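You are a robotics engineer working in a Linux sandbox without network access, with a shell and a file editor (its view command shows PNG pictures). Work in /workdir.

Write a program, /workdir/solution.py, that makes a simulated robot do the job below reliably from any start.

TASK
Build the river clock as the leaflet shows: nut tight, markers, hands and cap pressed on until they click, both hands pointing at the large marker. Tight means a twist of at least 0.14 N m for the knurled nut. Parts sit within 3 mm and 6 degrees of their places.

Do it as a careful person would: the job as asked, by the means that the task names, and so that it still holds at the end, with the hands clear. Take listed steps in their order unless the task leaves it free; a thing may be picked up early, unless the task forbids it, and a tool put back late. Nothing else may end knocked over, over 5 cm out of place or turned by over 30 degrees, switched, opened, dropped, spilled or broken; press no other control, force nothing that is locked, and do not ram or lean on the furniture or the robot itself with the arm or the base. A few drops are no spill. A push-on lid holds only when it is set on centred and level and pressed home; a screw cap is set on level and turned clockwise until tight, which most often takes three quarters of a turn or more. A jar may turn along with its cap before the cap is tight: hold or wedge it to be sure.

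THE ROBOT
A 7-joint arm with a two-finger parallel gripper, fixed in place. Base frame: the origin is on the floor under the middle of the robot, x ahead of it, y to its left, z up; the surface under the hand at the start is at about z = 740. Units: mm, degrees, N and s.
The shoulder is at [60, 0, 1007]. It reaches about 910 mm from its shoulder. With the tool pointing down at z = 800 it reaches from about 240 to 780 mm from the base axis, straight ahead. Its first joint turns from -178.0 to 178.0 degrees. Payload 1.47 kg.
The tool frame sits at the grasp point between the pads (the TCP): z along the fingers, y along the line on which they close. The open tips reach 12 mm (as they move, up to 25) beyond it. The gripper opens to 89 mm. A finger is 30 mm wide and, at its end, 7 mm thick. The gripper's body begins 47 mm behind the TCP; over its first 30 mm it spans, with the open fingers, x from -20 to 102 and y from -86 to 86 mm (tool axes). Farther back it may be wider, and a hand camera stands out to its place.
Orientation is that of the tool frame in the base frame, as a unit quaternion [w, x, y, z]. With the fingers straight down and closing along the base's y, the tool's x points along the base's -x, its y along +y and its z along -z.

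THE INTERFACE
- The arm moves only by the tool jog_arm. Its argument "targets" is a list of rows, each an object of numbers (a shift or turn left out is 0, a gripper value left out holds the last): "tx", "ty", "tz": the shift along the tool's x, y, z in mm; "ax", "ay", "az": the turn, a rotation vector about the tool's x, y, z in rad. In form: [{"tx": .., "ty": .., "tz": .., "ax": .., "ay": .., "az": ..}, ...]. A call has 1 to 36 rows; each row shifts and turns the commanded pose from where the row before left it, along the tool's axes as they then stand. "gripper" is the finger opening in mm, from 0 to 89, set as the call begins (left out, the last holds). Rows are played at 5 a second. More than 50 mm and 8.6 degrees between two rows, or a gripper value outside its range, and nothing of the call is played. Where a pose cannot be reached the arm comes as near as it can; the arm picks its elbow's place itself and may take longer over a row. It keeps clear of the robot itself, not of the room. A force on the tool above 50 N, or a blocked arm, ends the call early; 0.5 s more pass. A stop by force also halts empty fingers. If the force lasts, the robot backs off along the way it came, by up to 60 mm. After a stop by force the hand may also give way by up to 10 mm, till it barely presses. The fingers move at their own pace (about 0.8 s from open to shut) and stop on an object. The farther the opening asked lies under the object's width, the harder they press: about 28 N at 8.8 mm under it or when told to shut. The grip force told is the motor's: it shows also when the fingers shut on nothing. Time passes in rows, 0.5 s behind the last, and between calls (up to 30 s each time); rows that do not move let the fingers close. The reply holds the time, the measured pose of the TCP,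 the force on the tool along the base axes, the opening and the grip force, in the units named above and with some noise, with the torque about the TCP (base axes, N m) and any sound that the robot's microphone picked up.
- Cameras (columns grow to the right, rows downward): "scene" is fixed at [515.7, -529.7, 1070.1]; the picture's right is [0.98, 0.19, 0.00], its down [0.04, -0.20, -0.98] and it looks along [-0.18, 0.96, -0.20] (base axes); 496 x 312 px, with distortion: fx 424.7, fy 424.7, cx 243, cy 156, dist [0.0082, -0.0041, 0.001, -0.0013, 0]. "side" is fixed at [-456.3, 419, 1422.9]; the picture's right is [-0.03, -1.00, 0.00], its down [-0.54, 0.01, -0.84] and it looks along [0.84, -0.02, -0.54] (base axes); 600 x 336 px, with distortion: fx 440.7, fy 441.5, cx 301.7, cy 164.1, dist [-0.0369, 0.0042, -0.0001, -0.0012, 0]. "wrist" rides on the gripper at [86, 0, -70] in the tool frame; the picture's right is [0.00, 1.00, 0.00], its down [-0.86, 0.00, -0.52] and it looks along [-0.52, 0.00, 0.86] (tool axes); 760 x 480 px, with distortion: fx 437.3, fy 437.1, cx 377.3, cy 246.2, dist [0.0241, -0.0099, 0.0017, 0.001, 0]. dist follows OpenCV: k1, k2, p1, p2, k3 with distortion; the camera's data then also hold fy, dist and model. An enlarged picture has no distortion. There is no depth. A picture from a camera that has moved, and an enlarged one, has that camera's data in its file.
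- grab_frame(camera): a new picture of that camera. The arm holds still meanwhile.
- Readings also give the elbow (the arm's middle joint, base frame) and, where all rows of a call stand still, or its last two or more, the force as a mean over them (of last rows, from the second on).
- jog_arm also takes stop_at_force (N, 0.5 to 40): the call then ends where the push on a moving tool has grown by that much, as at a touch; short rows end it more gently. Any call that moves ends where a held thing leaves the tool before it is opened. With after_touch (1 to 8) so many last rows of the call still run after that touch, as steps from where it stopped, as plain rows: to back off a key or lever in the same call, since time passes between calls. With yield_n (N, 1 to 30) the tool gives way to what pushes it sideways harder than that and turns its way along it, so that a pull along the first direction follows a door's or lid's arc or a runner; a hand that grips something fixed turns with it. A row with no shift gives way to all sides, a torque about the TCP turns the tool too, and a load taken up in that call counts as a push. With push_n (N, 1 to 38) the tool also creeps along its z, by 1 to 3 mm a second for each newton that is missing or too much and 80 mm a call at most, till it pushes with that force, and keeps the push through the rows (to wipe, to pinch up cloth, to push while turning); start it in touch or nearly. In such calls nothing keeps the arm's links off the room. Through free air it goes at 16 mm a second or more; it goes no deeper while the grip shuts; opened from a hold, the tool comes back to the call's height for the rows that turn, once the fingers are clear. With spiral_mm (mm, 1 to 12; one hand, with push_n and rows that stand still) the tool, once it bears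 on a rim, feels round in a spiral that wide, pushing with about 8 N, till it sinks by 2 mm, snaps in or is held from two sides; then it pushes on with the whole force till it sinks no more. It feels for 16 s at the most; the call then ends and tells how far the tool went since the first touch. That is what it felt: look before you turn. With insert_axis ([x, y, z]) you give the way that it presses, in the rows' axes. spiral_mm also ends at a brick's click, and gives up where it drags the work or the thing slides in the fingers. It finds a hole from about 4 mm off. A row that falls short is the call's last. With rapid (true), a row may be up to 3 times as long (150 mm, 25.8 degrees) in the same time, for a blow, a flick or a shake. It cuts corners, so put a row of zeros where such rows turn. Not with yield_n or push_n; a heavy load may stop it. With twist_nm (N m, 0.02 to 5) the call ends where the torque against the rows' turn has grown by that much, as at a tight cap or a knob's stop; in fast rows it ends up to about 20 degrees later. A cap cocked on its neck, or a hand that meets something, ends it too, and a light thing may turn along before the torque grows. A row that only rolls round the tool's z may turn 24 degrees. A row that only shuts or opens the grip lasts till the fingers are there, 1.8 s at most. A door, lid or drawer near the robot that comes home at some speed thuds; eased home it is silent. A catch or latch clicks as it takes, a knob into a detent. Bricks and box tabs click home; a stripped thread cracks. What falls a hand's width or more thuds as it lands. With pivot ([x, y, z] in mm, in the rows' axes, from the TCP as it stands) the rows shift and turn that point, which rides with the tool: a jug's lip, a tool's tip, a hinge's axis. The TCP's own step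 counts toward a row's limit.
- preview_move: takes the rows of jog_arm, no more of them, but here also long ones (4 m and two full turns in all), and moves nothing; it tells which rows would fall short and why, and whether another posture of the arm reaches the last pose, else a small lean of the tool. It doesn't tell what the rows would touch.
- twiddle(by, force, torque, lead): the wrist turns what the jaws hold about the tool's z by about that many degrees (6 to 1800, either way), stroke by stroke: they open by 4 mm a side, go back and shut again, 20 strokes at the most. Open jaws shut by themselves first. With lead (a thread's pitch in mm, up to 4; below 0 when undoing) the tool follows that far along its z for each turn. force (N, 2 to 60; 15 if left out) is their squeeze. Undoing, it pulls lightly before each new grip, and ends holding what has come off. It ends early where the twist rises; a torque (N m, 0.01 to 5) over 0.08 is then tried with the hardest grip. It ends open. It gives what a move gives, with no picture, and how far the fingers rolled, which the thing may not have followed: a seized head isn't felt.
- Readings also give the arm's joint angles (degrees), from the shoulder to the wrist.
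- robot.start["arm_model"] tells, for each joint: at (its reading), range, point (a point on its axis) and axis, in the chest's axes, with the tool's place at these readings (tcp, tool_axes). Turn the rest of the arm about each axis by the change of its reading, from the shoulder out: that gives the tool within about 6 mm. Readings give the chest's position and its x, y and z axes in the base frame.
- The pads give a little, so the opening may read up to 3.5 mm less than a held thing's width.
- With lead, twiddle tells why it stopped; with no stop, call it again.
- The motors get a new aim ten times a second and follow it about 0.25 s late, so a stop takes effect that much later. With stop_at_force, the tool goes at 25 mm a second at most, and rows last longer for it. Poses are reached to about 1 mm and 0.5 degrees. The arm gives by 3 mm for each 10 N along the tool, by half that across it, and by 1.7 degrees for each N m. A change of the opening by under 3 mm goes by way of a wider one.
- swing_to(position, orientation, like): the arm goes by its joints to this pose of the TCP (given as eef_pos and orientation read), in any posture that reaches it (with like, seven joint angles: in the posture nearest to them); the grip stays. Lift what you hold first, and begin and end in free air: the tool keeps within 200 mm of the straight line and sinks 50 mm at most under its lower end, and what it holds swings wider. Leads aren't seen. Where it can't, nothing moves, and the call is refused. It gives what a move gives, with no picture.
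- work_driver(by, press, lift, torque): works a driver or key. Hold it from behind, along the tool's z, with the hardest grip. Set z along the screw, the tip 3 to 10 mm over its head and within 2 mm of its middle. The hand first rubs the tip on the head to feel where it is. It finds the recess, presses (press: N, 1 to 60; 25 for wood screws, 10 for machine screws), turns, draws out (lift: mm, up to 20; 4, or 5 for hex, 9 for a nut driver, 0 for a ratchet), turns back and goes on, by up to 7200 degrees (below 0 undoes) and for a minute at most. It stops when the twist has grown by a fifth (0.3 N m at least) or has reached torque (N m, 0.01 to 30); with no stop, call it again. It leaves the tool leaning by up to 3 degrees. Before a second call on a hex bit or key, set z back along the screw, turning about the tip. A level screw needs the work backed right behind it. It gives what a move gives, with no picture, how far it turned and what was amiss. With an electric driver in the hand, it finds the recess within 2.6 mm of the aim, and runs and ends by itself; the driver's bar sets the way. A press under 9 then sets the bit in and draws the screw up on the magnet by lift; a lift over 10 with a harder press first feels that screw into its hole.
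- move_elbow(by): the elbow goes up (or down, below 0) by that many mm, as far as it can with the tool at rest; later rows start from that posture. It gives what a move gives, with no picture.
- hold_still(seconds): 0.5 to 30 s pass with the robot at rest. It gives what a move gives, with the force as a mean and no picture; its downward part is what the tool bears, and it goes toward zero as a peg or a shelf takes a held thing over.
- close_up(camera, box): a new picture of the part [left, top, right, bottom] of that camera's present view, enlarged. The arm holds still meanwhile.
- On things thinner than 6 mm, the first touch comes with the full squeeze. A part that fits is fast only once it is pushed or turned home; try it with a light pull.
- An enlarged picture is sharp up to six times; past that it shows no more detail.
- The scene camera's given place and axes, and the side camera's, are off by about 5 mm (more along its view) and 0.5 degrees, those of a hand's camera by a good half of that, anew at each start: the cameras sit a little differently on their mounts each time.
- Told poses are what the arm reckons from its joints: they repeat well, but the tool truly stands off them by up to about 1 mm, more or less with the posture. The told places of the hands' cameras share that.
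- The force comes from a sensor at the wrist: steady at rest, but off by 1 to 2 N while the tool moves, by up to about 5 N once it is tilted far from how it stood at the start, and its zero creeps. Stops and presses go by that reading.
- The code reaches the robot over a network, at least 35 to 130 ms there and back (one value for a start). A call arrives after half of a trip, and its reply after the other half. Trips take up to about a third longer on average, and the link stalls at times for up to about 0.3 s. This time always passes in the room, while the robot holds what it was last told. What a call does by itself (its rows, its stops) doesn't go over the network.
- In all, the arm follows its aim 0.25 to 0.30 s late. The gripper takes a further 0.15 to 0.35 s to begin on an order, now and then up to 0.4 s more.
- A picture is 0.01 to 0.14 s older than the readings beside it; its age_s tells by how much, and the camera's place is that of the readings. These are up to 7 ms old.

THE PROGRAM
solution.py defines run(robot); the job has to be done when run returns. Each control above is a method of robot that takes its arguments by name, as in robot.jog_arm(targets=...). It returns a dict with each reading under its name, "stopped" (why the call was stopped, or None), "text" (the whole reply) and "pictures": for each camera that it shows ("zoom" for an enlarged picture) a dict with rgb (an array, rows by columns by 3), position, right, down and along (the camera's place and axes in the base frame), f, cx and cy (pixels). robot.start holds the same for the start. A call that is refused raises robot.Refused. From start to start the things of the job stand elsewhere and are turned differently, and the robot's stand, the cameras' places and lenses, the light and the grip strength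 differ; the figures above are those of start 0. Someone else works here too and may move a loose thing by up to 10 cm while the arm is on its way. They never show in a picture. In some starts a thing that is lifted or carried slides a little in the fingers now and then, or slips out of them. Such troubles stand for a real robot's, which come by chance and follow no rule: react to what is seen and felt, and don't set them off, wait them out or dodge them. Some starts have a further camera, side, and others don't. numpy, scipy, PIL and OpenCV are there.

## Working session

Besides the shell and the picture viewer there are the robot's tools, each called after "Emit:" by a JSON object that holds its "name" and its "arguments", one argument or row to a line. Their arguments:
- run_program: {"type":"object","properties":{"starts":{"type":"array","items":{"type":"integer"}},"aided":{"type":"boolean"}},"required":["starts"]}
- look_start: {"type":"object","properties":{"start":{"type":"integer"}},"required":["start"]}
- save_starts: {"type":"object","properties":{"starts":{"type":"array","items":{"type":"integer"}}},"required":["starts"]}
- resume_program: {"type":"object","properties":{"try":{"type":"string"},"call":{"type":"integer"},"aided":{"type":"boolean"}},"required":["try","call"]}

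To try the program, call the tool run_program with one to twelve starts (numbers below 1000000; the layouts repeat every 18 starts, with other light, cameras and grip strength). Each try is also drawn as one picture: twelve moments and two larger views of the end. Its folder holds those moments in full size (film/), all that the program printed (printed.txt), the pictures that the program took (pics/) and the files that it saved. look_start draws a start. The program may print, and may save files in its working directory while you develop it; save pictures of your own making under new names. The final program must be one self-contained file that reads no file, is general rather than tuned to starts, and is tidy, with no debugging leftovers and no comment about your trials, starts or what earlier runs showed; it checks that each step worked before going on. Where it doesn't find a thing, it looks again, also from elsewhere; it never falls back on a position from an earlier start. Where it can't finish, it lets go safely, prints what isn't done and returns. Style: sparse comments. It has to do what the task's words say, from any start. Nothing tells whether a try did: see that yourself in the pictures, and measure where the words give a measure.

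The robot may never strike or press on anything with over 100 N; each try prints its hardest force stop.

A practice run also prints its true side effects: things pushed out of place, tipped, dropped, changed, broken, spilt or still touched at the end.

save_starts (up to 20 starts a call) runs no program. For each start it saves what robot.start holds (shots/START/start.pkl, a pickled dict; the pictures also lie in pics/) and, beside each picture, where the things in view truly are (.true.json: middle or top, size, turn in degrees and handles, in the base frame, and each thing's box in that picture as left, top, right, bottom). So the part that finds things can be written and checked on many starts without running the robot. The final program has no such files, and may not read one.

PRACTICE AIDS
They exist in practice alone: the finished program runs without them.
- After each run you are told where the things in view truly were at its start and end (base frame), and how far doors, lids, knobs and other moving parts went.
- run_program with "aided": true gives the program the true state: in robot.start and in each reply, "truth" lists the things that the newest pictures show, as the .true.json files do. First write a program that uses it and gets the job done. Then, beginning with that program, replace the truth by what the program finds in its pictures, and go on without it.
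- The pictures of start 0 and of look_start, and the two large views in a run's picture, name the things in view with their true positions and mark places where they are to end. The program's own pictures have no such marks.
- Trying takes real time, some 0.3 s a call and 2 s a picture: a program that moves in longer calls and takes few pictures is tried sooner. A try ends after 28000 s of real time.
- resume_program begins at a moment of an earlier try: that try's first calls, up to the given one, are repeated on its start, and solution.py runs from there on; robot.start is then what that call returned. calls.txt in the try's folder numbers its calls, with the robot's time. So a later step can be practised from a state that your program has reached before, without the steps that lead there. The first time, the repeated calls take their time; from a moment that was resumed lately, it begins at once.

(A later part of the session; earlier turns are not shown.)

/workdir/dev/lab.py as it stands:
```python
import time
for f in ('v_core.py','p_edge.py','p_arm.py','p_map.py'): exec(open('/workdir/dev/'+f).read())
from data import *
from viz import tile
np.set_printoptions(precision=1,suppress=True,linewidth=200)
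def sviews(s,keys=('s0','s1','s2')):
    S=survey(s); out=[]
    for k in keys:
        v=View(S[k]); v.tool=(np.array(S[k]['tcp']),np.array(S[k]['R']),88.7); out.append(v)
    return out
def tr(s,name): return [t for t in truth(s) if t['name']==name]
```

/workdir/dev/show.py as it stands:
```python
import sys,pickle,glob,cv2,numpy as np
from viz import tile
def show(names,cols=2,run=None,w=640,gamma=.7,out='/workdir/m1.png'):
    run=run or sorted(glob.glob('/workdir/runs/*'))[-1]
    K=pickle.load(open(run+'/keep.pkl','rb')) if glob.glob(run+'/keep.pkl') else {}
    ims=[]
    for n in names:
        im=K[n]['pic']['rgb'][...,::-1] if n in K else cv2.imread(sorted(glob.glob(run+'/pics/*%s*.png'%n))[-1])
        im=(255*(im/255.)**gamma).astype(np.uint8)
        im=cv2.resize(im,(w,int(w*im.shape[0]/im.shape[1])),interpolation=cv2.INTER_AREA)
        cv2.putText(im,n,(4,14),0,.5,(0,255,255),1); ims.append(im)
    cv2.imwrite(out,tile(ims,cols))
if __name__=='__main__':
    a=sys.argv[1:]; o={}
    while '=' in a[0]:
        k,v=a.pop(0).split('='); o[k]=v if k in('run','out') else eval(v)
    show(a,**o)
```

```bash
cd /workdir/src; diff ../bak1/d_parts.py d_parts.py; for f in a_core b_edge c_map e_arm f_bench g_face h_hand h_job; do diff -q ../bak1/$f.py $f.py; done; cat b.sh l.sh; cat t22.py; cat lab.py
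```

```text
44c44,45
<     sides = [placed(line((28, -23, 0), (28, 23, 0), 1.), UP * (.7 if eye @ heading(a) > 28 else 17.), rot_z(a)) for a in (0, 90, 180, 270)]
---
>     sides = [placed(line((28, -23, 0), (28, 23, 0), 1.), UP * z, rot_z(a)) for a in (0, 90, 180, 270)
>              for z, facing in ((.7, eye[2] < 0), (17., eye[2] > 18)) if (eye @ heading(a) > 28) != facing]
54,55c55,56
< def blade(root, shoulder, tip):
<     return chain([root, shoulder, (tip, 0), (shoulder[0], -shoulder[1]), (root[0], -root[1])], 2, 1.)
---
> # tips: how far above the part's foot the finger tips take it; lumps: convex pieces that make up its body.
> Shape = namedtuple('Shape', 'width height tips edges lumps')
58,59c59,60
< # tips: how far above the part's foot the finger tips take it.
< Shape = namedtuple('Shape', 'width height tips sections edges')
---
> def drums(sections):
>     return [np.vstack([ring(radius, z, 1.5)[:, :3] for z in (low, high)]) for radius, low, high in sections]
63c64,71
<     return Shape(2 * max(s[0] for s in sections), height, tips, sections, turned(sections, extra))
---
>     return Shape(2 * max(s[0] for s in sections), height, tips, turned(sections, extra), drums(sections))
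> 
> 
> def hand_shape(radius, bore, root, shoulder, tip):
>     hub, blade = [(radius, 0, 7.9)], [(radius, root), shoulder, (tip, 0), (shoulder[0], -shoulder[1]), (radius, -root)]
>     below, above = (turned(hub, [ring(bore, end), chain(blade, side, 1.)]) for end, side in ((0, 0), (8, 2)))
>     return Shape(2 * radius, 8, 1.5, lambda eye: (above if eye[2] > 1 else below)(eye),
>                  drums(hub) + [np.array([(x, y, z) for x, y in blade for z in (0, 2)])])
67c75
<     'movement': Shape(56, 18, 8, [], movement_edges),
---
>     'movement': Shape(56, 18, 8, movement_edges, drums([(5, 18, 45)] + SHAFT[1:3]) + [np.array(list(product((-27, 27), (-27, 27), (0, 18))))]),
74,75c82,83
<     'hour hand': round_shape(8, 1.5, [(8, 0, 7.9)], ring(3.3, 8), blade((8, 4), (26.6, 5), 38)),
<     'minute hand': round_shape(8, 1.5, [(7, 0, 7.9)], ring(2.3, 8), blade((7, 2.9), (36, 3.4), 51)),
---
>     'hour hand': hand_shape(8, 3.3, 4, (26.6, 5), 38),
>     'minute hand': hand_shape(7, 2.3, 2.9, (36, 3.4), 51),
181d188
<     """+1 on brass and -1 off it, at a quarter of the picture's size."""
187c194
<     return 2 * np.maximum(mask, glare * cv2.dilate(mask, np.ones((reach, reach), np.uint8))) - 1
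---
>     return np.maximum(mask, glare * cv2.dilate(mask, np.ones((reach, reach), np.uint8)))
190,192c197,223
< def match_outline(views, masks, guess):
<     """Shift a brass part to where its outline covers most brass; gives that area in mm2 and the outline's own."""
<     places, covered, area = grid(guess.pos, 12, .5, guess.pos[2]), 0, 0
---
> def silhouette(view, thing, corner, size):
>     """The thing's outline, filled, in a window of the picture at a quarter of its size."""
>     canvas = np.zeros(size, np.uint8)
>     for lump in SHAPES[thing.kind].lumps:
>         pixels = view.project(thing.pos + lump @ thing.axes.T) - corner
>         cv2.fillConvexPoly(canvas, cv2.convexHull((pixels * 4).astype(np.int32)), 255, cv2.LINE_8, 4)
>     return canvas / np.float32(255)
> 
> 
> def material_mask(view, kind, place, colour, others=()):
>     """+1 where the picture shows that part's material, -1 elsewhere, and nearly 0 on other things."""
>     tint = tints(view, colour)[::4, ::4] if kind in ('movement', 'washer') + HANDS else None
>     if kind == 'movement':
>         mask = np.maximum(black(tint), brass(tint))
>     elif kind == 'washer':
>         mask = grey(tint)
>     else:
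>         mask = pale(tint) if kind in HANDS else brass_mask(view, place)
>     mask = (2 * mask - 1).astype(np.float32)
>     for other in others:
>         mask = np.where(silhouette(view, other, 0, mask.shape) > 0, np.minimum(mask, .15), mask)
>     return mask
> 
> 
> def match_outline(views, masks, guess, reach=12, rises=(0,)):
>     """Shift a part to where its outline covers most of its material; gives that area in mm2 and the outline's own."""
>     places, covered, area = np.vstack([grid(guess.middle, reach, reach / 20, guess.middle[2] + rise) for rise in rises]), 0, 0
194,199c225,228
<         outline, anchor = np.zeros((81, 81), np.uint8), view.project(guess.pos)
<         for radius, low, high in SHAPES[guess.kind].sections:
<             rims = placed(np.vstack([ring(radius, low), ring(radius, high)]), guess.pos, guess.axes)[:, :3]
<             cv2.fillConvexPoly(outline, cv2.convexHull(((view.project(rims) - anchor) * 4 + 640).astype(np.int32)), 255, cv2.LINE_AA, 4)
<         kernel = outline * np.float32(16 / 255 / view.scale(guess.pos) ** 2 / len(views))
<         covered += view.sample(view.project(places) / 4, cv2.filter2D(mask, -1, kernel, borderType=cv2.BORDER_CONSTANT))
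---
>         extent = max(np.linalg.norm(lump - [0, 0, SHAPES[guess.kind].height / 2], axis=1).max() for lump in SHAPES[guess.kind].lumps)
>         half = int(extent * view.scale(guess.middle) / 3.5) + 2
>         kernel = silhouette(view, guess, view.project(guess.middle) - 4 * half, (2 * half + 1,) * 2) * (16 / view.scale(guess.middle) ** 2 / len(views))
>         covered += view.sample(view.project(places) / 4, cv2.filter2D(mask, -1, kernel.astype(np.float32), borderType=cv2.BORDER_CONSTANT))
201c230
<     guess.pos = places[np.unravel_index(covered.argmax(), covered.shape)]
---
>     guess.pos = guess.pos + places[np.unravel_index(covered.argmax(), covered.shape)] - guess.middle
205,213c234,255
< def lying(kind, middle, floor, yaw):
<     shape = SHAPES[kind]
<     axes = rot_z(yaw) @ rot([0, 1, 0], 90)
<     return Thing(kind, at_height(middle, floor + shape.width / 2) - axes[:, 2] * shape.height / 2, axes)
< 
< 
< def identify(views, kinds, place, floors):
<     """The brass part near the place, as it stands or lies, or None."""
<     masks, matches = [brass_mask(v, place) for v in views], []
---
> def attitudes(kind):
>     """Groups of the ways that such a part may be turned, each with whether it rests like that on a level floor."""
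>     def turns(tilts, step, spins=(0,)):
>         return [rot_z(yaw) @ rot([0, 1, 0], tilt) @ rot_z(spin) for tilt in tilts for yaw in range(0, 360, step) for spin in spins]
> 
>     if kind in HANDS:
>         return [(turns([0], 5), True), (turns([180], 5), True), (turns([90], 8, (-80, 80)), False),
>                 (turns([20], 45, range(0, 360, 10)), False), (turns([160], 90, range(0, 360, 10)), False)]
>     if kind == 'movement':
>         return [(turns([0], 360, range(0, 90, 5)), True), (turns([14], 45, range(0, 90, 10)), False),
>                 (turns([30], 45, range(0, 90, 10)), False), (turns([90, 106], 10), False)]
>     groups = [(turns([0], 360), True), (turns([20, 40], 30), False), (turns([60, 75], 20), False)]
>     if kind != 'washer':
>         groups.append((turns([90], 15), True))
>     if kind in STUDS:
>         groups.append((turns([180], 360), True))
>     return groups
> 
> 
> def identify(views, masks, kinds, place, floors, reach, rises):
>     """The part near the place, however it stands, lies or leans, and how well its edges fit; floors are what it may rest on."""
>     matches = []
215,235c257,263
<         for floor in floors:
<             poses = [[Thing(kind, at_height(place, floor))]]
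<             if floor == max(floors):
<                 poses.append([lying(kind, place, floor, yaw) for yaw in range(0, 360, 15)])
<                 if kind != 'nut':
<                     poses.append([Thing(kind, at_height(place, floor + SHAPES[kind].height), rot([1, 0, 0], 180))])
<             matches += [max(((*match_outline(views, masks, g), g) for g in group), key=lambda m: m[0]) for group in poses]
<     matches = sorted((m for m in matches if m[0] > .45 * m[1]), key=lambda m: -m[0])[:4]
<     best, found = 1.3, None
<     for covered, _, thing in matches:
<         spread = [2, 2, .7, 0, 0, 8 if thing.lies else 0]
<         thing.pos, thing.axes, share = fit_edges(views, SHAPES[thing.kind].edges, thing.pos, thing.axes, spread, (1.2, .6, .4))
<         score = covered / matches[0][0] + share + .04 * thing.standing
<         if score > best:
<             best, found = score, thing
<     return found
< 
< 
< def fit_leaning(views, kind, middle, yaw):
<     """The best fit of a part that is propped up by something, near where it would lie flat."""
<     shape, turn = SHAPES[kind], 0 if kind == 'washer' else 6
---
>         for group, at_rest in attitudes(kind):
>             for floor in floors if at_rest and group[0][2, 2] > .9 else floors[:1]:
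>                 guesses = [Thing(kind, np.zeros(3), axes) for axes in group]
>                 for guess in guesses:
>                     guess.pos = at_height(place, floor + guess.depth) - guess.middle
>                 matches.append(max(((*match_outline(views, masks, g, reach, [0] if at_rest else rises), g, at_rest) for g in guesses), key=lambda m: m[0]))
>     matches = sorted((m for m in matches if m[0] > .25 * m[1]), key=lambda m: -m[0] * (1 + .15 * m[3]))[:7]
237,241c265,272
<     for tilt, side, rise in product((15, 30), range(0, 360, 45), (4, 11)):
<         axes = rot(heading(yaw + side), tilt) @ rot_z(yaw)
<         fits.append(fit_edges(views, shape.edges, middle + rise * UP - shape.height / 2 * axes[:, 2], axes, [4, 4, 4, 8, 8, turn], (6, 4, 2.5, 1.2)))
<     fits = [fit_edges(views, shape.edges, *fit[:2], [3, 3, 3, 8, 8, turn], (2.5, 2.5, 1.2, .6, .4)) for fit in sorted(fits, key=lambda f: -f.share)[:5]]
<     return max(fits, key=lambda f: f.share)
---
>     for covered, _, thing, at_rest in matches:
>         spin = 6 * (thing.lies or thing.kind in HANDS + ('movement',))
>         for reaches in [(2.5, 1.2, .6, .4)] if at_rest else [(4, 2.5, 1.2), (2.5, 1.2, .6, .4)]:
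>             spread = [2, 2, .7, 0, 0, spin] if at_rest else [3, 3, 3, 8, 8, 6]
>             thing.pos, thing.axes, share = fit_edges(views, SHAPES[thing.kind].edges, thing.pos, thing.axes, spread,
>                                                      [r * min(1, SHAPES[thing.kind].width / 20) ** (r > 1.5) for r in reaches])
>         fits.append((covered / max(m[0] for m in matches) + share + at_rest * (.08 + .04 * thing.standing), share, thing, covered, _, at_rest))
>     return sorted(fits, key=lambda f: -f[0])
#!/bin/bash
cd /workdir/src; cat a_core.py b_edge.py c_map.py d_parts.py e_arm.py f_bench.py g_face.py h_hand.py h_job.py "$@" > ../solution.py; python3 -m py_compile ../solution.py
#!/bin/bash
cd /workdir; d=$(ls -d runs/* | tail -1); echo $d; cut -c1-${1:-200} $d/log.txt
from lab import *
NAMES = {'clock movement':'movement','knurled nut':'nut','center cap':'cap','small hour marker':'small marker','large hour marker':'large marker','washer':'washer','hour hand':'hour hand','minute hand':'minute hand'}
def true_of(k,kinds,p):
    T=[t for t in k['truth'] or [] if NAMES.get(t['name']) in kinds]
    if not T: return None
    t=min(T,key=lambda t:apart(np.array(t['centre']),p))
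    return t if apart(np.array(t['centre']),p)<(45 if kinds[0] in HANDS+('movement',) else 16) else None
if __name__=='__main__':
  seen=set()
  for run in sys.argv[2:]:
    for i,k in enumerate(kept(run)):
        if not k['name'].startswith('locate'): continue
        kind=k['name'][7:]; kinds=STUDS if kind in STUDS+('stud',) else (kind,)
        if sys.argv[1]!='all' and not any(w in kinds[0] for w in sys.argv[1].split(',')): continue
        V=views_of(k); b=bench_of(k); g=Thing(kind,*k['guess']); p=g.middle; t=true_of(k,kinds,p)
        key=(run,kinds,tuple((p[:2]/5).round()))
        if key in seen: continue
        seen.add(key)
        fl=float(b.floor(p)); floors=[fl]+([fl-7] if fl==757 and kinds==STUDS else [])+([766] if kind=='washer' and fl==757 else [])
        others=[x for x in b.things if x.fitted and x.kind in SHAPES]
        t0=time.time()
        M=[material_mask(v,kinds[0],p,bench_colour(v) if kind in HANDS and fl==740 else k['colour'],others) for v in V]
        F=identify(V,M,kinds,p+[1.5,-1,0],floors,20 if kind=='movement' else 12,[0,3,6,9,12])
        def d(f):
            th=f[2]; return '%s t%.0f z%.1f s%.2f sh%.2f c%.2f%s'%(th.kind[:7],math.degrees(math.acos(np.clip(th.axes[2,2],-1,1))),th.pos[2],f[0],f[1],f[3]/f[4],'R' if f[5] else '')
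        tilt=lambda th: math.degrees(math.acos(np.clip(th.axes[2,2],-1,1)))
        ok=bool(t) and bool(F) and F[0][2].kind==NAMES[t['name']] and min(abs(tilt(F[0][2])-t['tilt']),abs(180-tilt(F[0][2])-t['tilt'])+99*(kind not in('nut','washer')))<10 and (t['tilt']>3 or (abs(F[0][2].pos[2]-t['foot_top_z'][0])<2.5 and apart(F[0][2].pos,foot(t))<2.5))
        rival=[f for f in F[1:] if f[2].kind!=F[0][2].kind or abs(tilt(f[2])-tilt(F[0][2]))>10]
        print('ok ' if ok else 'BAD' if t else 'non',run[4:].replace('start',''),i,t and (NAMES[t['name']][:7],t['tilt'],t['foot_top_z'][0]),'|',d(F[0]) if F else None,'|',d(rival[0]) if rival else '','%.0fs'%(time.time()-t0),flush=True)
import time, pickle, glob, sys
for f in ('a_core','b_edge','c_map','d_parts','e_arm','f_bench','g_face','h_hand','h_job'):
    if glob.glob('/workdir/src/%s.py'%f): exec(compile(open('/workdir/src/%s.py'%f).read(),f,'exec'))
sys.path.append('/workdir/dev')
from data import survey as old_survey, truth as old_truth
from viz import tile
np.set_printoptions(precision=1,suppress=True,linewidth=200)
def sviews(s,keys=('s0','s1','s2')):
    S=old_survey(s)
    return [View(S[k],(np.array(S[k]['tcp']),np.array(S[k]['R']),88.7),np.zeros(6)) for k in keys]
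def start(s): return pickle.load(open(f'/workdir/shots/{s}/start.pkl','rb'))
def foot(t):
    p=np.array(t['centre'],float); p[2]=t['foot_top_z'][0]
    return p-{'hour hand':15,'minute hand':22,'clock face':5.5}.get(t['name'],0)*heading(t['yaw']+90)
def rundir(r):
    g=sorted(glob.glob('/workdir/runs/*' if r is None else '/workdir/runs/%s'%r)); return g[-1]
def kept(r=None):
    f=open(rundir(r)+'/keep.pkl','rb'); out=[]
    while True:
        try: k=pickle.load(f)
        except Exception: return out
        out.append(k)
def views_of(k): return [View(v['pic'],v['tool'],k['mount'] if v['tool'] is not None else np.zeros(6)) for v in k['views']]
def small(rgb,w,text='',gamma=.7):
    im=(255*(np.asarray(rgb)[...,::-1]/255.)**gamma).astype(np.uint8)
    im=cv2.resize(im,(w,int(w*im.shape[0]/im.shape[1])),interpolation=cv2.INTER_AREA); cv2.putText(im,text,(4,14),0,.5,(0,255,255),1); return im
def drawn(v,edges,colour=(0,255,0)):
    im=v.rgb.astype(np.uint8).copy()
    for u in v.project(edges[:,:3]): cv2.circle(im,(int(u[0]*8),int(u[1]*8)),12,colour,-1,cv2.LINE_AA,3)
    return im
def bench_of(k,s=0):
    b=(Job if 'Job' in globals() else Bench).__new__(Job if 'Job' in globals() else Bench); b.things=[]; b.colour=k['colour']; b.held=None; b.surveys=1
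    for kind,p,a,f in k['things']: t=Thing(kind,p,a); t.fitted=f; b.things.append(t)
    return b
import json
def pic_view(run,n,width=6,mount=np.zeros(6)):
    f=sorted(glob.glob(rundir(run)+'/pics/%s*.png'%n))[-1]; p=json.load(open(f[:-4]+'.json')); p['rgb']=cv2.imread(f)[...,::-1]
    v=View(p,None,mount); axes=v.told[1]@np.array([[0,1,0],[-.856,0,-.517],[-.517,0,.856]])
    v.tool=(v.told[0]-axes@[86,0,-70],axes,width); return v
```

```bash
cd /workdir/src; cat z_dbg.py z_drop.py; cat ed.py; cat show.py; ls ../runs | tail -40; du -sh ../runs; df -h /workdir | tail -1
```

```text
import builtins, pickle, sys, time as _time
_log = open('log.txt', 'w')
_STD = ('time','eef_pos','orientation','wrist_force','torque','grip_width','grip_force','joint angles','elbow','chest position','chest axes','mean force',"joints allow a turn about the tool's z of")
np.set_printoptions(precision=2, suppress=True, linewidth=200)
JOINTS = False
def log(*a):
    builtins.print(*a, file=_log); _log.flush()
def _f(v, n=1): return ','.join('%.*f' % (n, x) for x in v)
def short(l):
    return l.replace('the force on the tool changed by as much as was asked', 'TOUCH').replace("; the commanded pose now lies on the row's line, as far along as the tool got", '')
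_read = Arm.read; CALLS = [-1]
def _traced(a, r):
    _read(a, r); CALLS[0] += 1
    fr = sys._getframe(1); names = []
    while fr and len(names) < 3 and fr.f_code.co_name not in ('run', '<module>'):
        if fr.f_code.co_name not in ('jog', 'move', 'rise', 'wrapped'): names.append(fr.f_code.co_name)
        fr = fr.f_back
    d = (a.pos - a.aim[0]).round(1) if hasattr(a, 'aim') else ''
    log(' #%d %.0f' % (CALLS[0], r['time']), '<'.join(names[:2]), _f(a.pos), 'y%.1f,%.1f' % tuple(wrap(np.array(yaw_and_lean(a.axes)))), 'd', _f(d), 'F', _f(a.force), 'T', _f(a.torque, 2), 'w', r['grip_width'], round(r['grip_force']),
        *(['j', _f(r['joint angles'], 0)] if JOINTS else []), *[short(l) for l in r['text'].split('\n') if l.split(':')[0] not in _STD])
Arm.read = _traced
TRUTH = {}
class _Spy:
    def __init__(self, robot): self.r = robot; self.start = robot.start; self.Refused = robot.Refused
    def __getattr__(self, name):
        def call(**k):
            r = getattr(self.r, name)(**k)
            if name == 'preview_move': CALLS[0] += 1; log('preview', r['text'][:600].replace('\n', ' | '), list(r))
            if name in ('grab_frame', 'close_up'): CALLS[0] += 1; TRUTH['last'] = r.get('truth', [])
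            return r
        return call
_init = Arm.__init__
Arm.__init__ = lambda self, robot: _init(self, _Spy(robot))
def pack(v):
    return dict(pic=dict(rgb=v.rgb.astype(np.uint8), position=v.told[0], right=v.told[1][:, 0], down=v.told[1][:, 1], along=v.told[1][:, 2], f=v.f[0], fy=v.f[1], cx=v.c[0], cy=v.c[1], dist=v.dist), tool=v.tool)
_kept = open('keep.pkl', 'wb')
def keep(name, bench, views, **more):
    pickle.dump(dict(name=name, views=[pack(v) for v in views], mount=bench.arm.mount, colour=bench.colour, truth=TRUTH.get('last'),
                     things=[(t.kind, t.pos, t.axes, t.fitted) for t in bench.things], **more), _kept); _kept.flush()
def spy(bench, P, half, cam='scene'):
    robot = bench.arm.robot
    v = View(robot.start['pictures'][cam] if cam in robot.start['pictures'] else robot.grab_frame(camera=cam)['pictures'][cam], None, np.zeros(6))
    u = v.project(np.array(P, float)); h = half * v.scale(np.array(P, float)); w = h * v.size[0] / v.size[1]
    return View(robot.close_up(camera=cam, box=[int(max(0, u[0] - w)), int(max(0, u[1] - h)), int(min(v.size[0], u[0] + w)), int(min(v.size[1], u[1] + h))])['pictures']['zoom'], None, np.zeros(6))
def show_things(b):
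    for t in b.things: log('   ', t.kind, _f(t.pos), 'yaw %.1f' % t.yaw, '' if t.standing else 'AXIS ' + _f(t.axes[:, 2], 2), 'fitted' * t.fitted)
def after(cls, name, then):
    f = getattr(cls, name)
    def wrapped(self, *a, **k):
        t = _time.process_time(); r = f(self, *a, **k); then(self, r, _time.process_time() - t, *a, **k); return r
    setattr(cls, name, wrapped)
NAMES = {'face': 'clock face', 'movement': 'clock movement', 'nut': 'knurled nut', 'cap': 'center cap', 'small marker': 'small hour marker', 'large marker': 'large hour marker'}
def true_near(kind, pos):
    T = [t for t in TRUTH.get('last') or [] if t['name'] == NAMES.get(kind, kind)]
    if not T: return ''
    t = min(T, key=lambda t: np.linalg.norm(np.array(t['centre']) - pos))
    p = np.array(t['centre'], float) - {'hour hand': 15, 'minute hand': 22, 'face': 5.5}.get(kind, 0) * heading(t['yaw'] + 90); p[2] = t['foot_top_z'][0]
    return 'TRUE-est %s yaw %s tilt %s' % (_f(p - pos), t['yaw'], t['tilt'])
def _tilt(axes): return math.degrees(math.acos(min(1, abs(axes[2, 2]))))
after(Bench, 'map_parts', lambda b, r, t, s: (log('parts %.1fs' % t), show_things(b), keep('survey', b, s.views)))
after(Bench, 'fit_dots', lambda b, r, t, f, s, **a: (log('* face', r, _f(f.pos, 2), '%.2f' % f.yaw, [len(x[1]) for x in s], true_near('face', f.pos), *(['mount', _f(b.arm.mount, 3)] if a else []))))
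after(Handler, 'locate', lambda b, r, t, th, v: (log('* locate', r, th.kind, _f(th.pos), '%.1f' % th.yaw, 'axis', _f(th.axes[:, 2]), true_near(th.kind, th.pos)), keep('locate ' + th.kind, b, v, guess=(th.pos, th.axes))))
def _hold(b, r, t):
    a, h = b.arm, b.held; pos = a.pos + a.axes @ h.pos
    log('* hold', h.kind, _f(h.pos), 'slide,turn', _f(r), true_near(h.kind, pos))
    keep('hold ' + h.kind, b, LAST[-1:], held=(h.pos, h.axes))
after(Handler, 'sight_hold', _hold)
LAST = []
def _enl(a, r, t, *k): LAST[:] = [r]
after(Arm, 'enlarge', _enl)
_fit_edges = fit_edges; FITS = []
def fit_edges(*a, **k):
    r = _fit_edges(*a, **k); FITS[:] = FITS[-5:] + [r]; return r
def _sight(b, r, t, pinch):
    a = b.arm; axes = a.axes @ pinch.hold[1].T; p = a.pos - axes @ pinch.hold[0]; p0, a0 = pinch.pose(np.zeros(3), np.eye(3))
    log('* held face', pinch.angle, pinch.side, 'offset', _f((p - a.pos) @ a.axes + p0 @ a0), 'yaw %.1f' % bearing(axes[:, 0]), true_near('face', p), 'shaft', _f(r[0] - b.one('movement').pos), 'ray', _f(r[1]))
after(Job, 'sight_held_face', _sight)
after(Job, 'look_at_shaft', lambda b, r, t, *a: log('* shaft', _f(b.one('movement').pos, 2), '%.2f' % FITS[-1].share, true_near('movement', b.one('movement').pos)))
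after(Job, 'is_seated', lambda b, r, t, kind, foot, yaw=None: log('* seated', r, kind, _f(FITS[-1].pos - foot), '%.1f' % wrap(bearing(FITS[-1].axes[:, 0]) - (yaw or 0)), '%.2f' % FITS[-1].share, true_near(kind, foot)))
after(Job, 'washer_is_on', lambda b, r, t: log('* washer on', r, '%.2f' % FITS[-1].share))
after(Job, 'nut_height', lambda b, r, t: log('* nut height', r))
after(Job, 'tighten', lambda b, r, t, y: log('* twist %.3f' % r))
after(Handler, 'take', lambda b, r, t, th, g: log('* took', th.kind, _f(g.pos), 'yaw %.0f lean %d w %.0f/%.0f' % g[1:]))
after(Job, 'rank_pinches', lambda b, r, t: log('* pinches %.1fs' % t, [(p.angle, p.side) for p, _ in r[:8]]))
after(Handler, 'lower', lambda b, r, t, *a, **k: log('* lowered %.1f' % r, b.arm.sounds))
after(Job, 'prepare', lambda b, r, t: log('* jig', _f(b.one('jig').pos, 2), '%.2f' % b.one('jig').yaw))
def print(*a): log("!!", *a)
_close_ups = Bench.close_ups
def _cu(b, *a):
    v = _close_ups(b, *a); name = sys._getframe(1).f_code.co_name
    if name != 'inspect': keep(name, b, v)
    return v
Bench.close_ups = _cu
import random
_rng = random.Random(); _done = set(); _STEP = ['']
_jog0 = Arm.jog
def _jog(a, poses, *k, **o):
    fr = sys._getframe(1)
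    if fr.f_code.co_name == 'go' and fr.f_back.f_code.co_name == 'lower' and _STEP[0] not in _done and len(poses) > 3 and (DROP is None or _STEP[0] in DROP):
        _done.add(_STEP[0])
        _rng.seed(repr(a.pos.round(0)) + SALT)
        n = _rng.randint(1, len(poses) - 1); rows, aim = a.rows(poses, 45., 8.5); n = _rng.randint(0, len(rows) - 1)
        if n: a.read(a.robot.jog_arm(targets=rows[:n]))
        a.read(a.robot.jog_arm(targets=rows[n:] + [{'tx': 0.}] * 3, gripper=a.width + 12)); a.aim = a.pos, a.axes
        log('* DROPPED', _STEP[0], n, len(rows)); a.grip(0)
        raise Trouble('dropped')
    return _jog0(a, poses, *k, **o)
Arm.jog = _jog
_persist = Job.persist
def _p(b, name, step):
    _STEP[0] = name
    try: _persist(b, name, step); log('* STEP OK', name)
    except Trouble as t:
        log('* STEP FAILED', name, t)
        if name in ('movement', 'face'): raise
        b.get_free()
Job.persist = _p
def _truth(b, r, t):
    for x in TRUTH.get('last') or []:
        if x['tilt'] > 3 and x['name'] != 'leaflet': log('* tilted', x['name'], x['centre'], x['tilt'], x['foot_top_z'])
after(Bench, 'survey', _truth)
DROP = None; SALT = ''
Job.attempts = 3
def sub(f,a,b):
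    s=open(f).read(); assert s.count(a)==1,(f,a,s.count(a)); open(f,'w').write(s.replace(a,b))
def method(f,name,text,indent='    '):
    """replace a def (method or function) by text"""
    import re
    s=open(f).read(); m=re.search(r'^%sdef %s\(.*?(?=^\n*%s\S|^\n*\S|\Z)'%(indent,name,'' if False else indent+'(?=def |@)' if indent else ''),s[0:],re.S|re.M) if False else None
    lines=s.split('\n'); i=[k for k,l in enumerate(lines) if l.startswith(indent+'def '+name+'(')]; assert len(i)==1,(name,i); i=i[0]; j=i+1
    while j<len(lines) and (not lines[j].strip() or lines[j].startswith(indent+' ')): j+=1
    while not lines[j-1].strip(): j-=1
    open(f,'w').write('\n'.join(lines[:i]+(text.strip('\n').split('\n') if text else [])+lines[j+(0 if text else 1):]))
from lab import *
a=sys.argv[1:]; o=dict(cols=3,w=520,run=None,gamma=.7)
while a and '=' in a[0]:
    k,v=a.pop(0).split('='); o[k]=v if k=='run' else eval(v)
K=kept(o['run']); ims=[]
for n in a:
    if n[0].isdigit(): ims.append(small(cv2.imread(sorted(glob.glob(rundir(o['run'])+'/pics/%s*.png'%n))[-1])[...,::-1],o['w'],n,o['gamma']))
    else:
        name,_,idx=n.partition(':'); ks=[k for k in K if k['name'].startswith(name)]
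        for k in (ks if not idx else [ks[int(idx)]]): ims+=[small(v['pic']['rgb'],o['w'],k['name'],o['gamma']) for v in k['views']]
cv2.imwrite('/workdir/m1.png',tile(ims,o['cols']))
028_start109
028_start110
028_start115
028_start116
028_start118
028_start119
028_start121
028_start124
028_start140
028_start148
028_start21
029_start108
029_start109
029_start118
029_start119
029_start124
029_start23
030_start21
031_start21
032_start21
033_start15
033_start9
034_start110
034_start115
034_start116
034_start119
034_start121
034_start124
034_start148
034_start21
035_start1
035_start11
035_start124
035_start148
035_start17
035_start5
036_start124
037_start124
038_start124
039_start124
6.4G	../runs
/dev/vda        252G  8.1G   74G  10% /
```

```bash
cd /workdir/bak1; cat a_core.py b_edge.py c_map.py d_parts.py e_arm.py f_bench.py g_face.py h_hand.py h_job.py > ../solution.py; python3 -m py_compile ../solution.py; wc ../solution.py; cd ../src; (python3 t22.py marker,nut 033_start15 033_start9 035_start1 035_start11 035_start124 035_start148 035_start17 035_start5 > o1.txt 2>&1 &)
```

```text
 1835 11395 91609 ../solution.py
```

Emit:
{"name": "run_program", "arguments": {
  "starts": [200,201]
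}}

```text
start 200: the program ran to its end; ended at 638 s after 418 calls; force stops 0; side effects: none; picture: runs/040_start200/film.png
truly, at the start (base frame, mm): clock movement middle [682.0, 228.0, 774.0], turned -141.0 degrees; clock face middle [344.0, 473.0, 771.0], turned -45.0 degrees; washer middle [670.0, -24.0, 767.0], turned -133.0 degrees; large hour marker middle [507.0, 58.0, 748.0], turned 108.0 degrees; small hour marker middle [566.0, 204.0, 748.0], turned 179.0 degrees; small hour marker middle [685.0, 28.0, 748.0], turned 19.0 degrees; small hour marker middle [757.0, 151.0, 748.0], turned 22.0 degrees; knurled nut middle [609.0, 174.0, 744.0], turned -84.0 degrees; hour hand middle [723.0, 170.0, 744.0], turned -31.0 degrees; minute hand middle [810.0, 90.0, 744.0], turned -7.0 degrees; center cap middle [655.0, 85.0, 745.0], turned -156.0 degrees; drying rest middle [340.0, 469.0, 752.0], turned -57.0 degrees
truly, at the end (base frame, mm): clock movement middle [484.0, 315.0, 786.0], turned -45.0 degrees; clock face middle [487.0, 319.0, 777.0], turned -44.0 degrees; washer middle [484.0, 315.0, 785.0], turned -134.0 degrees; large hour marker middle [526.0, 360.0, 785.0], turned 140.0 degrees; small hour marker middle [528.0, 272.0, 785.0], turned -157.0 degrees; small hour marker middle [441.0, 270.0, 785.0], turned 33.0 degrees; small hour marker middle [439.0, 358.0, 785.0], turned 61.0 degrees; knurled nut middle [484.0, 315.0, 790.0], turned 31.0 degrees; hour hand middle [494.0, 326.0, 802.0], turned -44.0 degrees; minute hand middle [499.0, 331.0, 811.0], turned -44.0 degrees; center cap middle [484.0, 315.0, 820.0], turned -120.0 degrees; leaflet middle [669.0, 484.0, 873.0], turned -46.0 degrees; drying rest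 middle [340.0, 469.0, 752.0], turned -57.0 degrees; drilled block middle [611.0, 31.0, 753.0], turned -43.0 degrees
The clock is built.

start 201: the program ran to its end; ended at 787 s after 503 calls; force stops 0; side effects: none; picture: runs/040_start201/film.png
truly, at the start (base frame, mm): clock movement middle [739.0, 33.0, 774.0], turned -40.0 degrees; clock face middle [340.0, 561.0, 771.0], turned -6.0 degrees; washer middle [651.0, 70.0, 767.0], turned -135.0 degrees; large hour marker middle [483.0, 191.0, 748.0], turned 19.0 degrees; small hour marker middle [459.0, 162.0, 748.0], turned 14.0 degrees; small hour marker middle [552.0, 237.0, 748.0], turned -169.0 degrees; small hour marker middle [481.0, 130.0, 748.0], turned 25.0 degrees; knurled nut middle [609.0, 271.0, 744.0], turned 175.0 degrees; hour hand middle [651.0, 155.0, 744.0], turned 9.0 degrees; minute hand middle [714.0, 231.0, 744.0], turned 5.0 degrees; center cap middle [674.0, 288.0, 745.0], turned 116.0 degrees; drying rest middle [340.0, 555.0, 752.0], turned -18.0 degrees; leaflet middle [657.0, 570.0, 873.0], turned -45.0 degrees
truly, at the end (base frame, mm): clock movement middle [484.0, 385.0, 786.0], turned -45.0 degrees; clock face middle [488.0, 389.0, 777.0], turned -44.0 degrees; washer middle [484.0, 385.0, 785.0], turned -116.0 degrees; large hour marker middle [527.0, 430.0, 785.0], turned 48.0 degrees; small hour marker middle [441.0, 341.0, 785.0], turned 38.0 degrees; small hour marker middle [529.0, 342.0, 785.0], turned -157.0 degrees; small hour marker middle [440.0, 429.0, 785.0], turned -135.0 degrees; knurled nut middle [484.0, 385.0, 790.0], turned -71.0 degrees; hour hand middle [494.0, 396.0, 802.0], turned -45.0 degrees; minute hand middle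 [499.0, 401.0, 811.0], turned -44.0 degrees; center cap middle [484.0, 385.0, 820.0], turned 136.0 degrees; leaflet middle [657.0, 570.0, 873.0], turned -45.0 degrees; drying rest middle [340.0, 555.0, 752.0], turned -18.0 degrees; drilled block middle [594.0, 127.0, 753.0], turned -45.0 degrees
movement: the arm stopped on its way: stopped in row 3: the held thing left the tool; the commanded pose is now the measured one
face: the face does not lie on the movement
marker at 9: the fingers missed the small marker
The clock is built.
```

```bash
cd /workdir/src; wc -l o1.txt; grep -c '^ok' o1.txt; grep -v '^ok' o1.txt | cut -c1-170; echo; grep '^ok' o1.txt | grep -v ", 0," | cut -c1-170 | head -30
```

```text
112 o1.txt
71
BAD 9 48 ('minute ', 0, 740.0) | minute  t113 z747.7 s1.47 sh0.47 c0.29 |  6s
non 1 5 None | small m t69 z763.5 s1.63 sh0.63 c0.67 | small m t90 z755.9 s1.59 sh0.64 c0.59R 2s
non 11 5 None | small m t82 z766.4 s1.73 sh0.73 c0.75 | small m t36 z756.2 s1.57 sh0.65 c0.71 1s
BAD 124 25 ('nut', 0, 784.0) | None |  0s
BAD 124 29 ('nut', 0, 784.0) | None |  0s
BAD 124 35 ('cap', 0, 740.0) | cap t0 z743.4 s2.04 sh0.98 c0.79R | cap t180 z751.2 s2.01 sh0.93 c0.83R 2s
BAD 124 36 ('large m', 0, 750.0) | large m t0 z752.6 s1.76 sh0.64 c0.80R | large m t180 z775.3 s1.58 sh0.55 c0.77R 2s
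BAD 124 40 ('small m', 0, 740.0) | small m t0 z742.6 s1.78 sh0.66 c0.88R | cap t9 z751.1 s1.61 sh0.66 c0.94 2s
non 124 47 None | None |  1s
BAD 124 53 ('small m', 0, 784.0) | small m t0 z786.7 s1.91 sh0.79 c0.89R | cap t9 z794.5 s1.61 sh0.68 c0.94 2s
BAD 124 57 ('small m', 0, 740.0) | small m t2 z742.6 s1.79 sh0.79 c0.79 | cap t7 z751.3 s1.66 sh0.71 c0.93 2s
BAD 124 62 ('small m', 0, 784.0) | small m t0 z786.9 s1.80 sh0.68 c0.89R | cap t8 z794.6 s1.61 sh0.69 c0.94 1s
BAD 124 91 ('minute ', 0, 740.0) | minute  t3 z744.9 s1.82 sh0.82 c0.44 | minute  t180 z748.1 s1.67 sh0.70 c0.35R 6s
BAD 124 94 ('minute ', 0, 740.0) | minute  t2 z744.5 s1.79 sh0.79 c0.34 | minute  t180 z747.4 s1.66 sh0.71 c0.28R 6s
BAD 124 97 ('minute ', 0, 740.0) | minute  t2 z744.6 s1.82 sh0.82 c0.35 | minute  t180 z747.4 s1.65 sh0.69 c0.28R 6s
non 148 69 None | None |  1s
non 148 71 None | None |  1s
non 148 73 None | None |  1s
non 148 75 None | None |  1s
non 148 77 None | None |  1s
non 148 82 None | None |  1s
non 148 84 None | None |  1s
non 148 88 None | None |  1s
BAD 148 131 ('minute ', 0, 784.0) | None |  5s
BAD 148 133 ('minute ', 0, 784.0) | None |  5s
non 148 135 None | None |  5s
non 148 144 None | None |  5s
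non 148 156 None | None |  1s
non 148 159 None | None |  1s
non 148 161 None | None |  1s
non 148 166 None | None |  1s
non 148 171 None | None |  1s
non 17 29 None | None |  1s
non 17 52 None | None |  1s
BAD 17 88 ('minute ', 0, 740.0) | minute  t118 z747.1 s1.45 sh0.45 c0.28 |  6s
non 5 15 None | None |  0s
non 5 41 None | None |  1s
non 5 42 None | None |  1s
BAD 5 53 ('small m', 40, 776.0) | cap t180 z792.1 s1.93 sh0.87 c0.89R | cap t0 z783.1 s1.92 sh0.83 c0.88R 1s
BAD 5 71 ('large m', 41, 778.0) | large m t180 z801.4 s1.88 sh0.80 c0.86R | large m t90 z791.1 s1.86 sh0.79 c0.81R 1s
BAD 5 84 ('minute ', 0, 740.0) | None |  5s

ok  15 26 ('small m', 90, 739.0) | small m t90 z745.4 s1.87 sh0.79 c0.87R | cap t180 z748.3 s1.64 sh0.78 c0.83R 2s
ok  9 16 ('large m', 180, 740.0) | large m t180 z756.6 s1.94 sh0.86 c0.85R | large m t90 z747.8 s1.52 sh0.60 c0.70R 1s
ok  9 32 ('large m', 71, 734.0) | large m t69 z744.6 s1.82 sh0.84 c0.83 | large m t90 z749.2 s1.75 sh0.67 c0.89R 1s
ok  124 49 ('small m', 90, 783.0) | small m t90 z793.0 s1.81 sh0.73 c0.88R | cap t0 z787.3 s1.65 sh0.73 c0.89R 1s
ok  124 51 ('small m', 90, 739.0) | small m t90 z749.2 s1.84 sh0.76 c0.93R | small m t180 z756.6 s1.63 sh0.78 c0.81R 1s
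ok  124 60 ('small m', 90, 739.0) | small m t90 z748.6 s1.88 sh0.80 c0.80R | cap t180 z748.9 s1.71 sh0.78 c0.82R 2s
ok  124 72 ('large m', 180, 740.0) | large m t180 z759.0 s1.91 sh0.83 c0.92R | large m t0 z737.6 s1.65 sh0.59 c0.84R 2s
ok  124 74 ('large m', 90, 737.0) | large m t90 z750.4 s1.77 sh0.69 c0.92R | large m t180 z757.1 s1.72 sh0.70 c0.90R 2s
ok  124 103 ('cap', 84, 782.0) | cap t90 z792.1 s1.85 sh0.80 c0.90R | cap t0 z787.3 s1.83 sh0.71 c0.77R 2s
ok  17 31 ('small m', 180, 740.0) | small m t180 z756.5 s1.91 sh0.83 c0.89R | cap t180 z748.4 s1.76 sh0.72 c0.94R 2s
ok  17 33 ('small m', 90, 739.0) | small m t90 z746.4 s1.83 sh0.75 c0.87R | cap t90 z746.8 s1.58 sh0.70 c0.96R 2s
ok  17 43 ('small m', 90, 738.0) | small m t90 z745.4 s1.81 sh0.73 c0.90R | cap t180 z749.2 s1.53 sh0.65 c0.88R 2s
ok  17 53 ('small m', 90, 737.0) | small m t90 z746.3 s1.76 sh0.68 c0.88R | small m t72 z745.9 s1.50 sh0.57 c0.85 1s
ok  17 62 ('large m', 180, 740.0) | large m t180 z756.2 s1.99 sh0.91 c0.88R | large m t90 z747.5 s1.54 sh0.57 c0.76R 1s
ok  17 64 ('large m', 71, 734.0) | large m t69 z745.2 s1.81 sh0.84 c0.86 | large m t90 z748.5 s1.60 sh0.52 c0.89R 1s
ok  5 54 ('small m', 90, 738.0) | small m t90 z746.2 s1.88 sh0.80 c0.84R | cap t0 z739.8 s1.69 sh0.77 c0.83R 1s
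ok  5 73 ('large m', 41, 778.0) | large m t39 z784.1 s1.92 sh0.95 c0.78 | large m t180 z802.1 s1.86 sh0.79 c0.94R 2s
```

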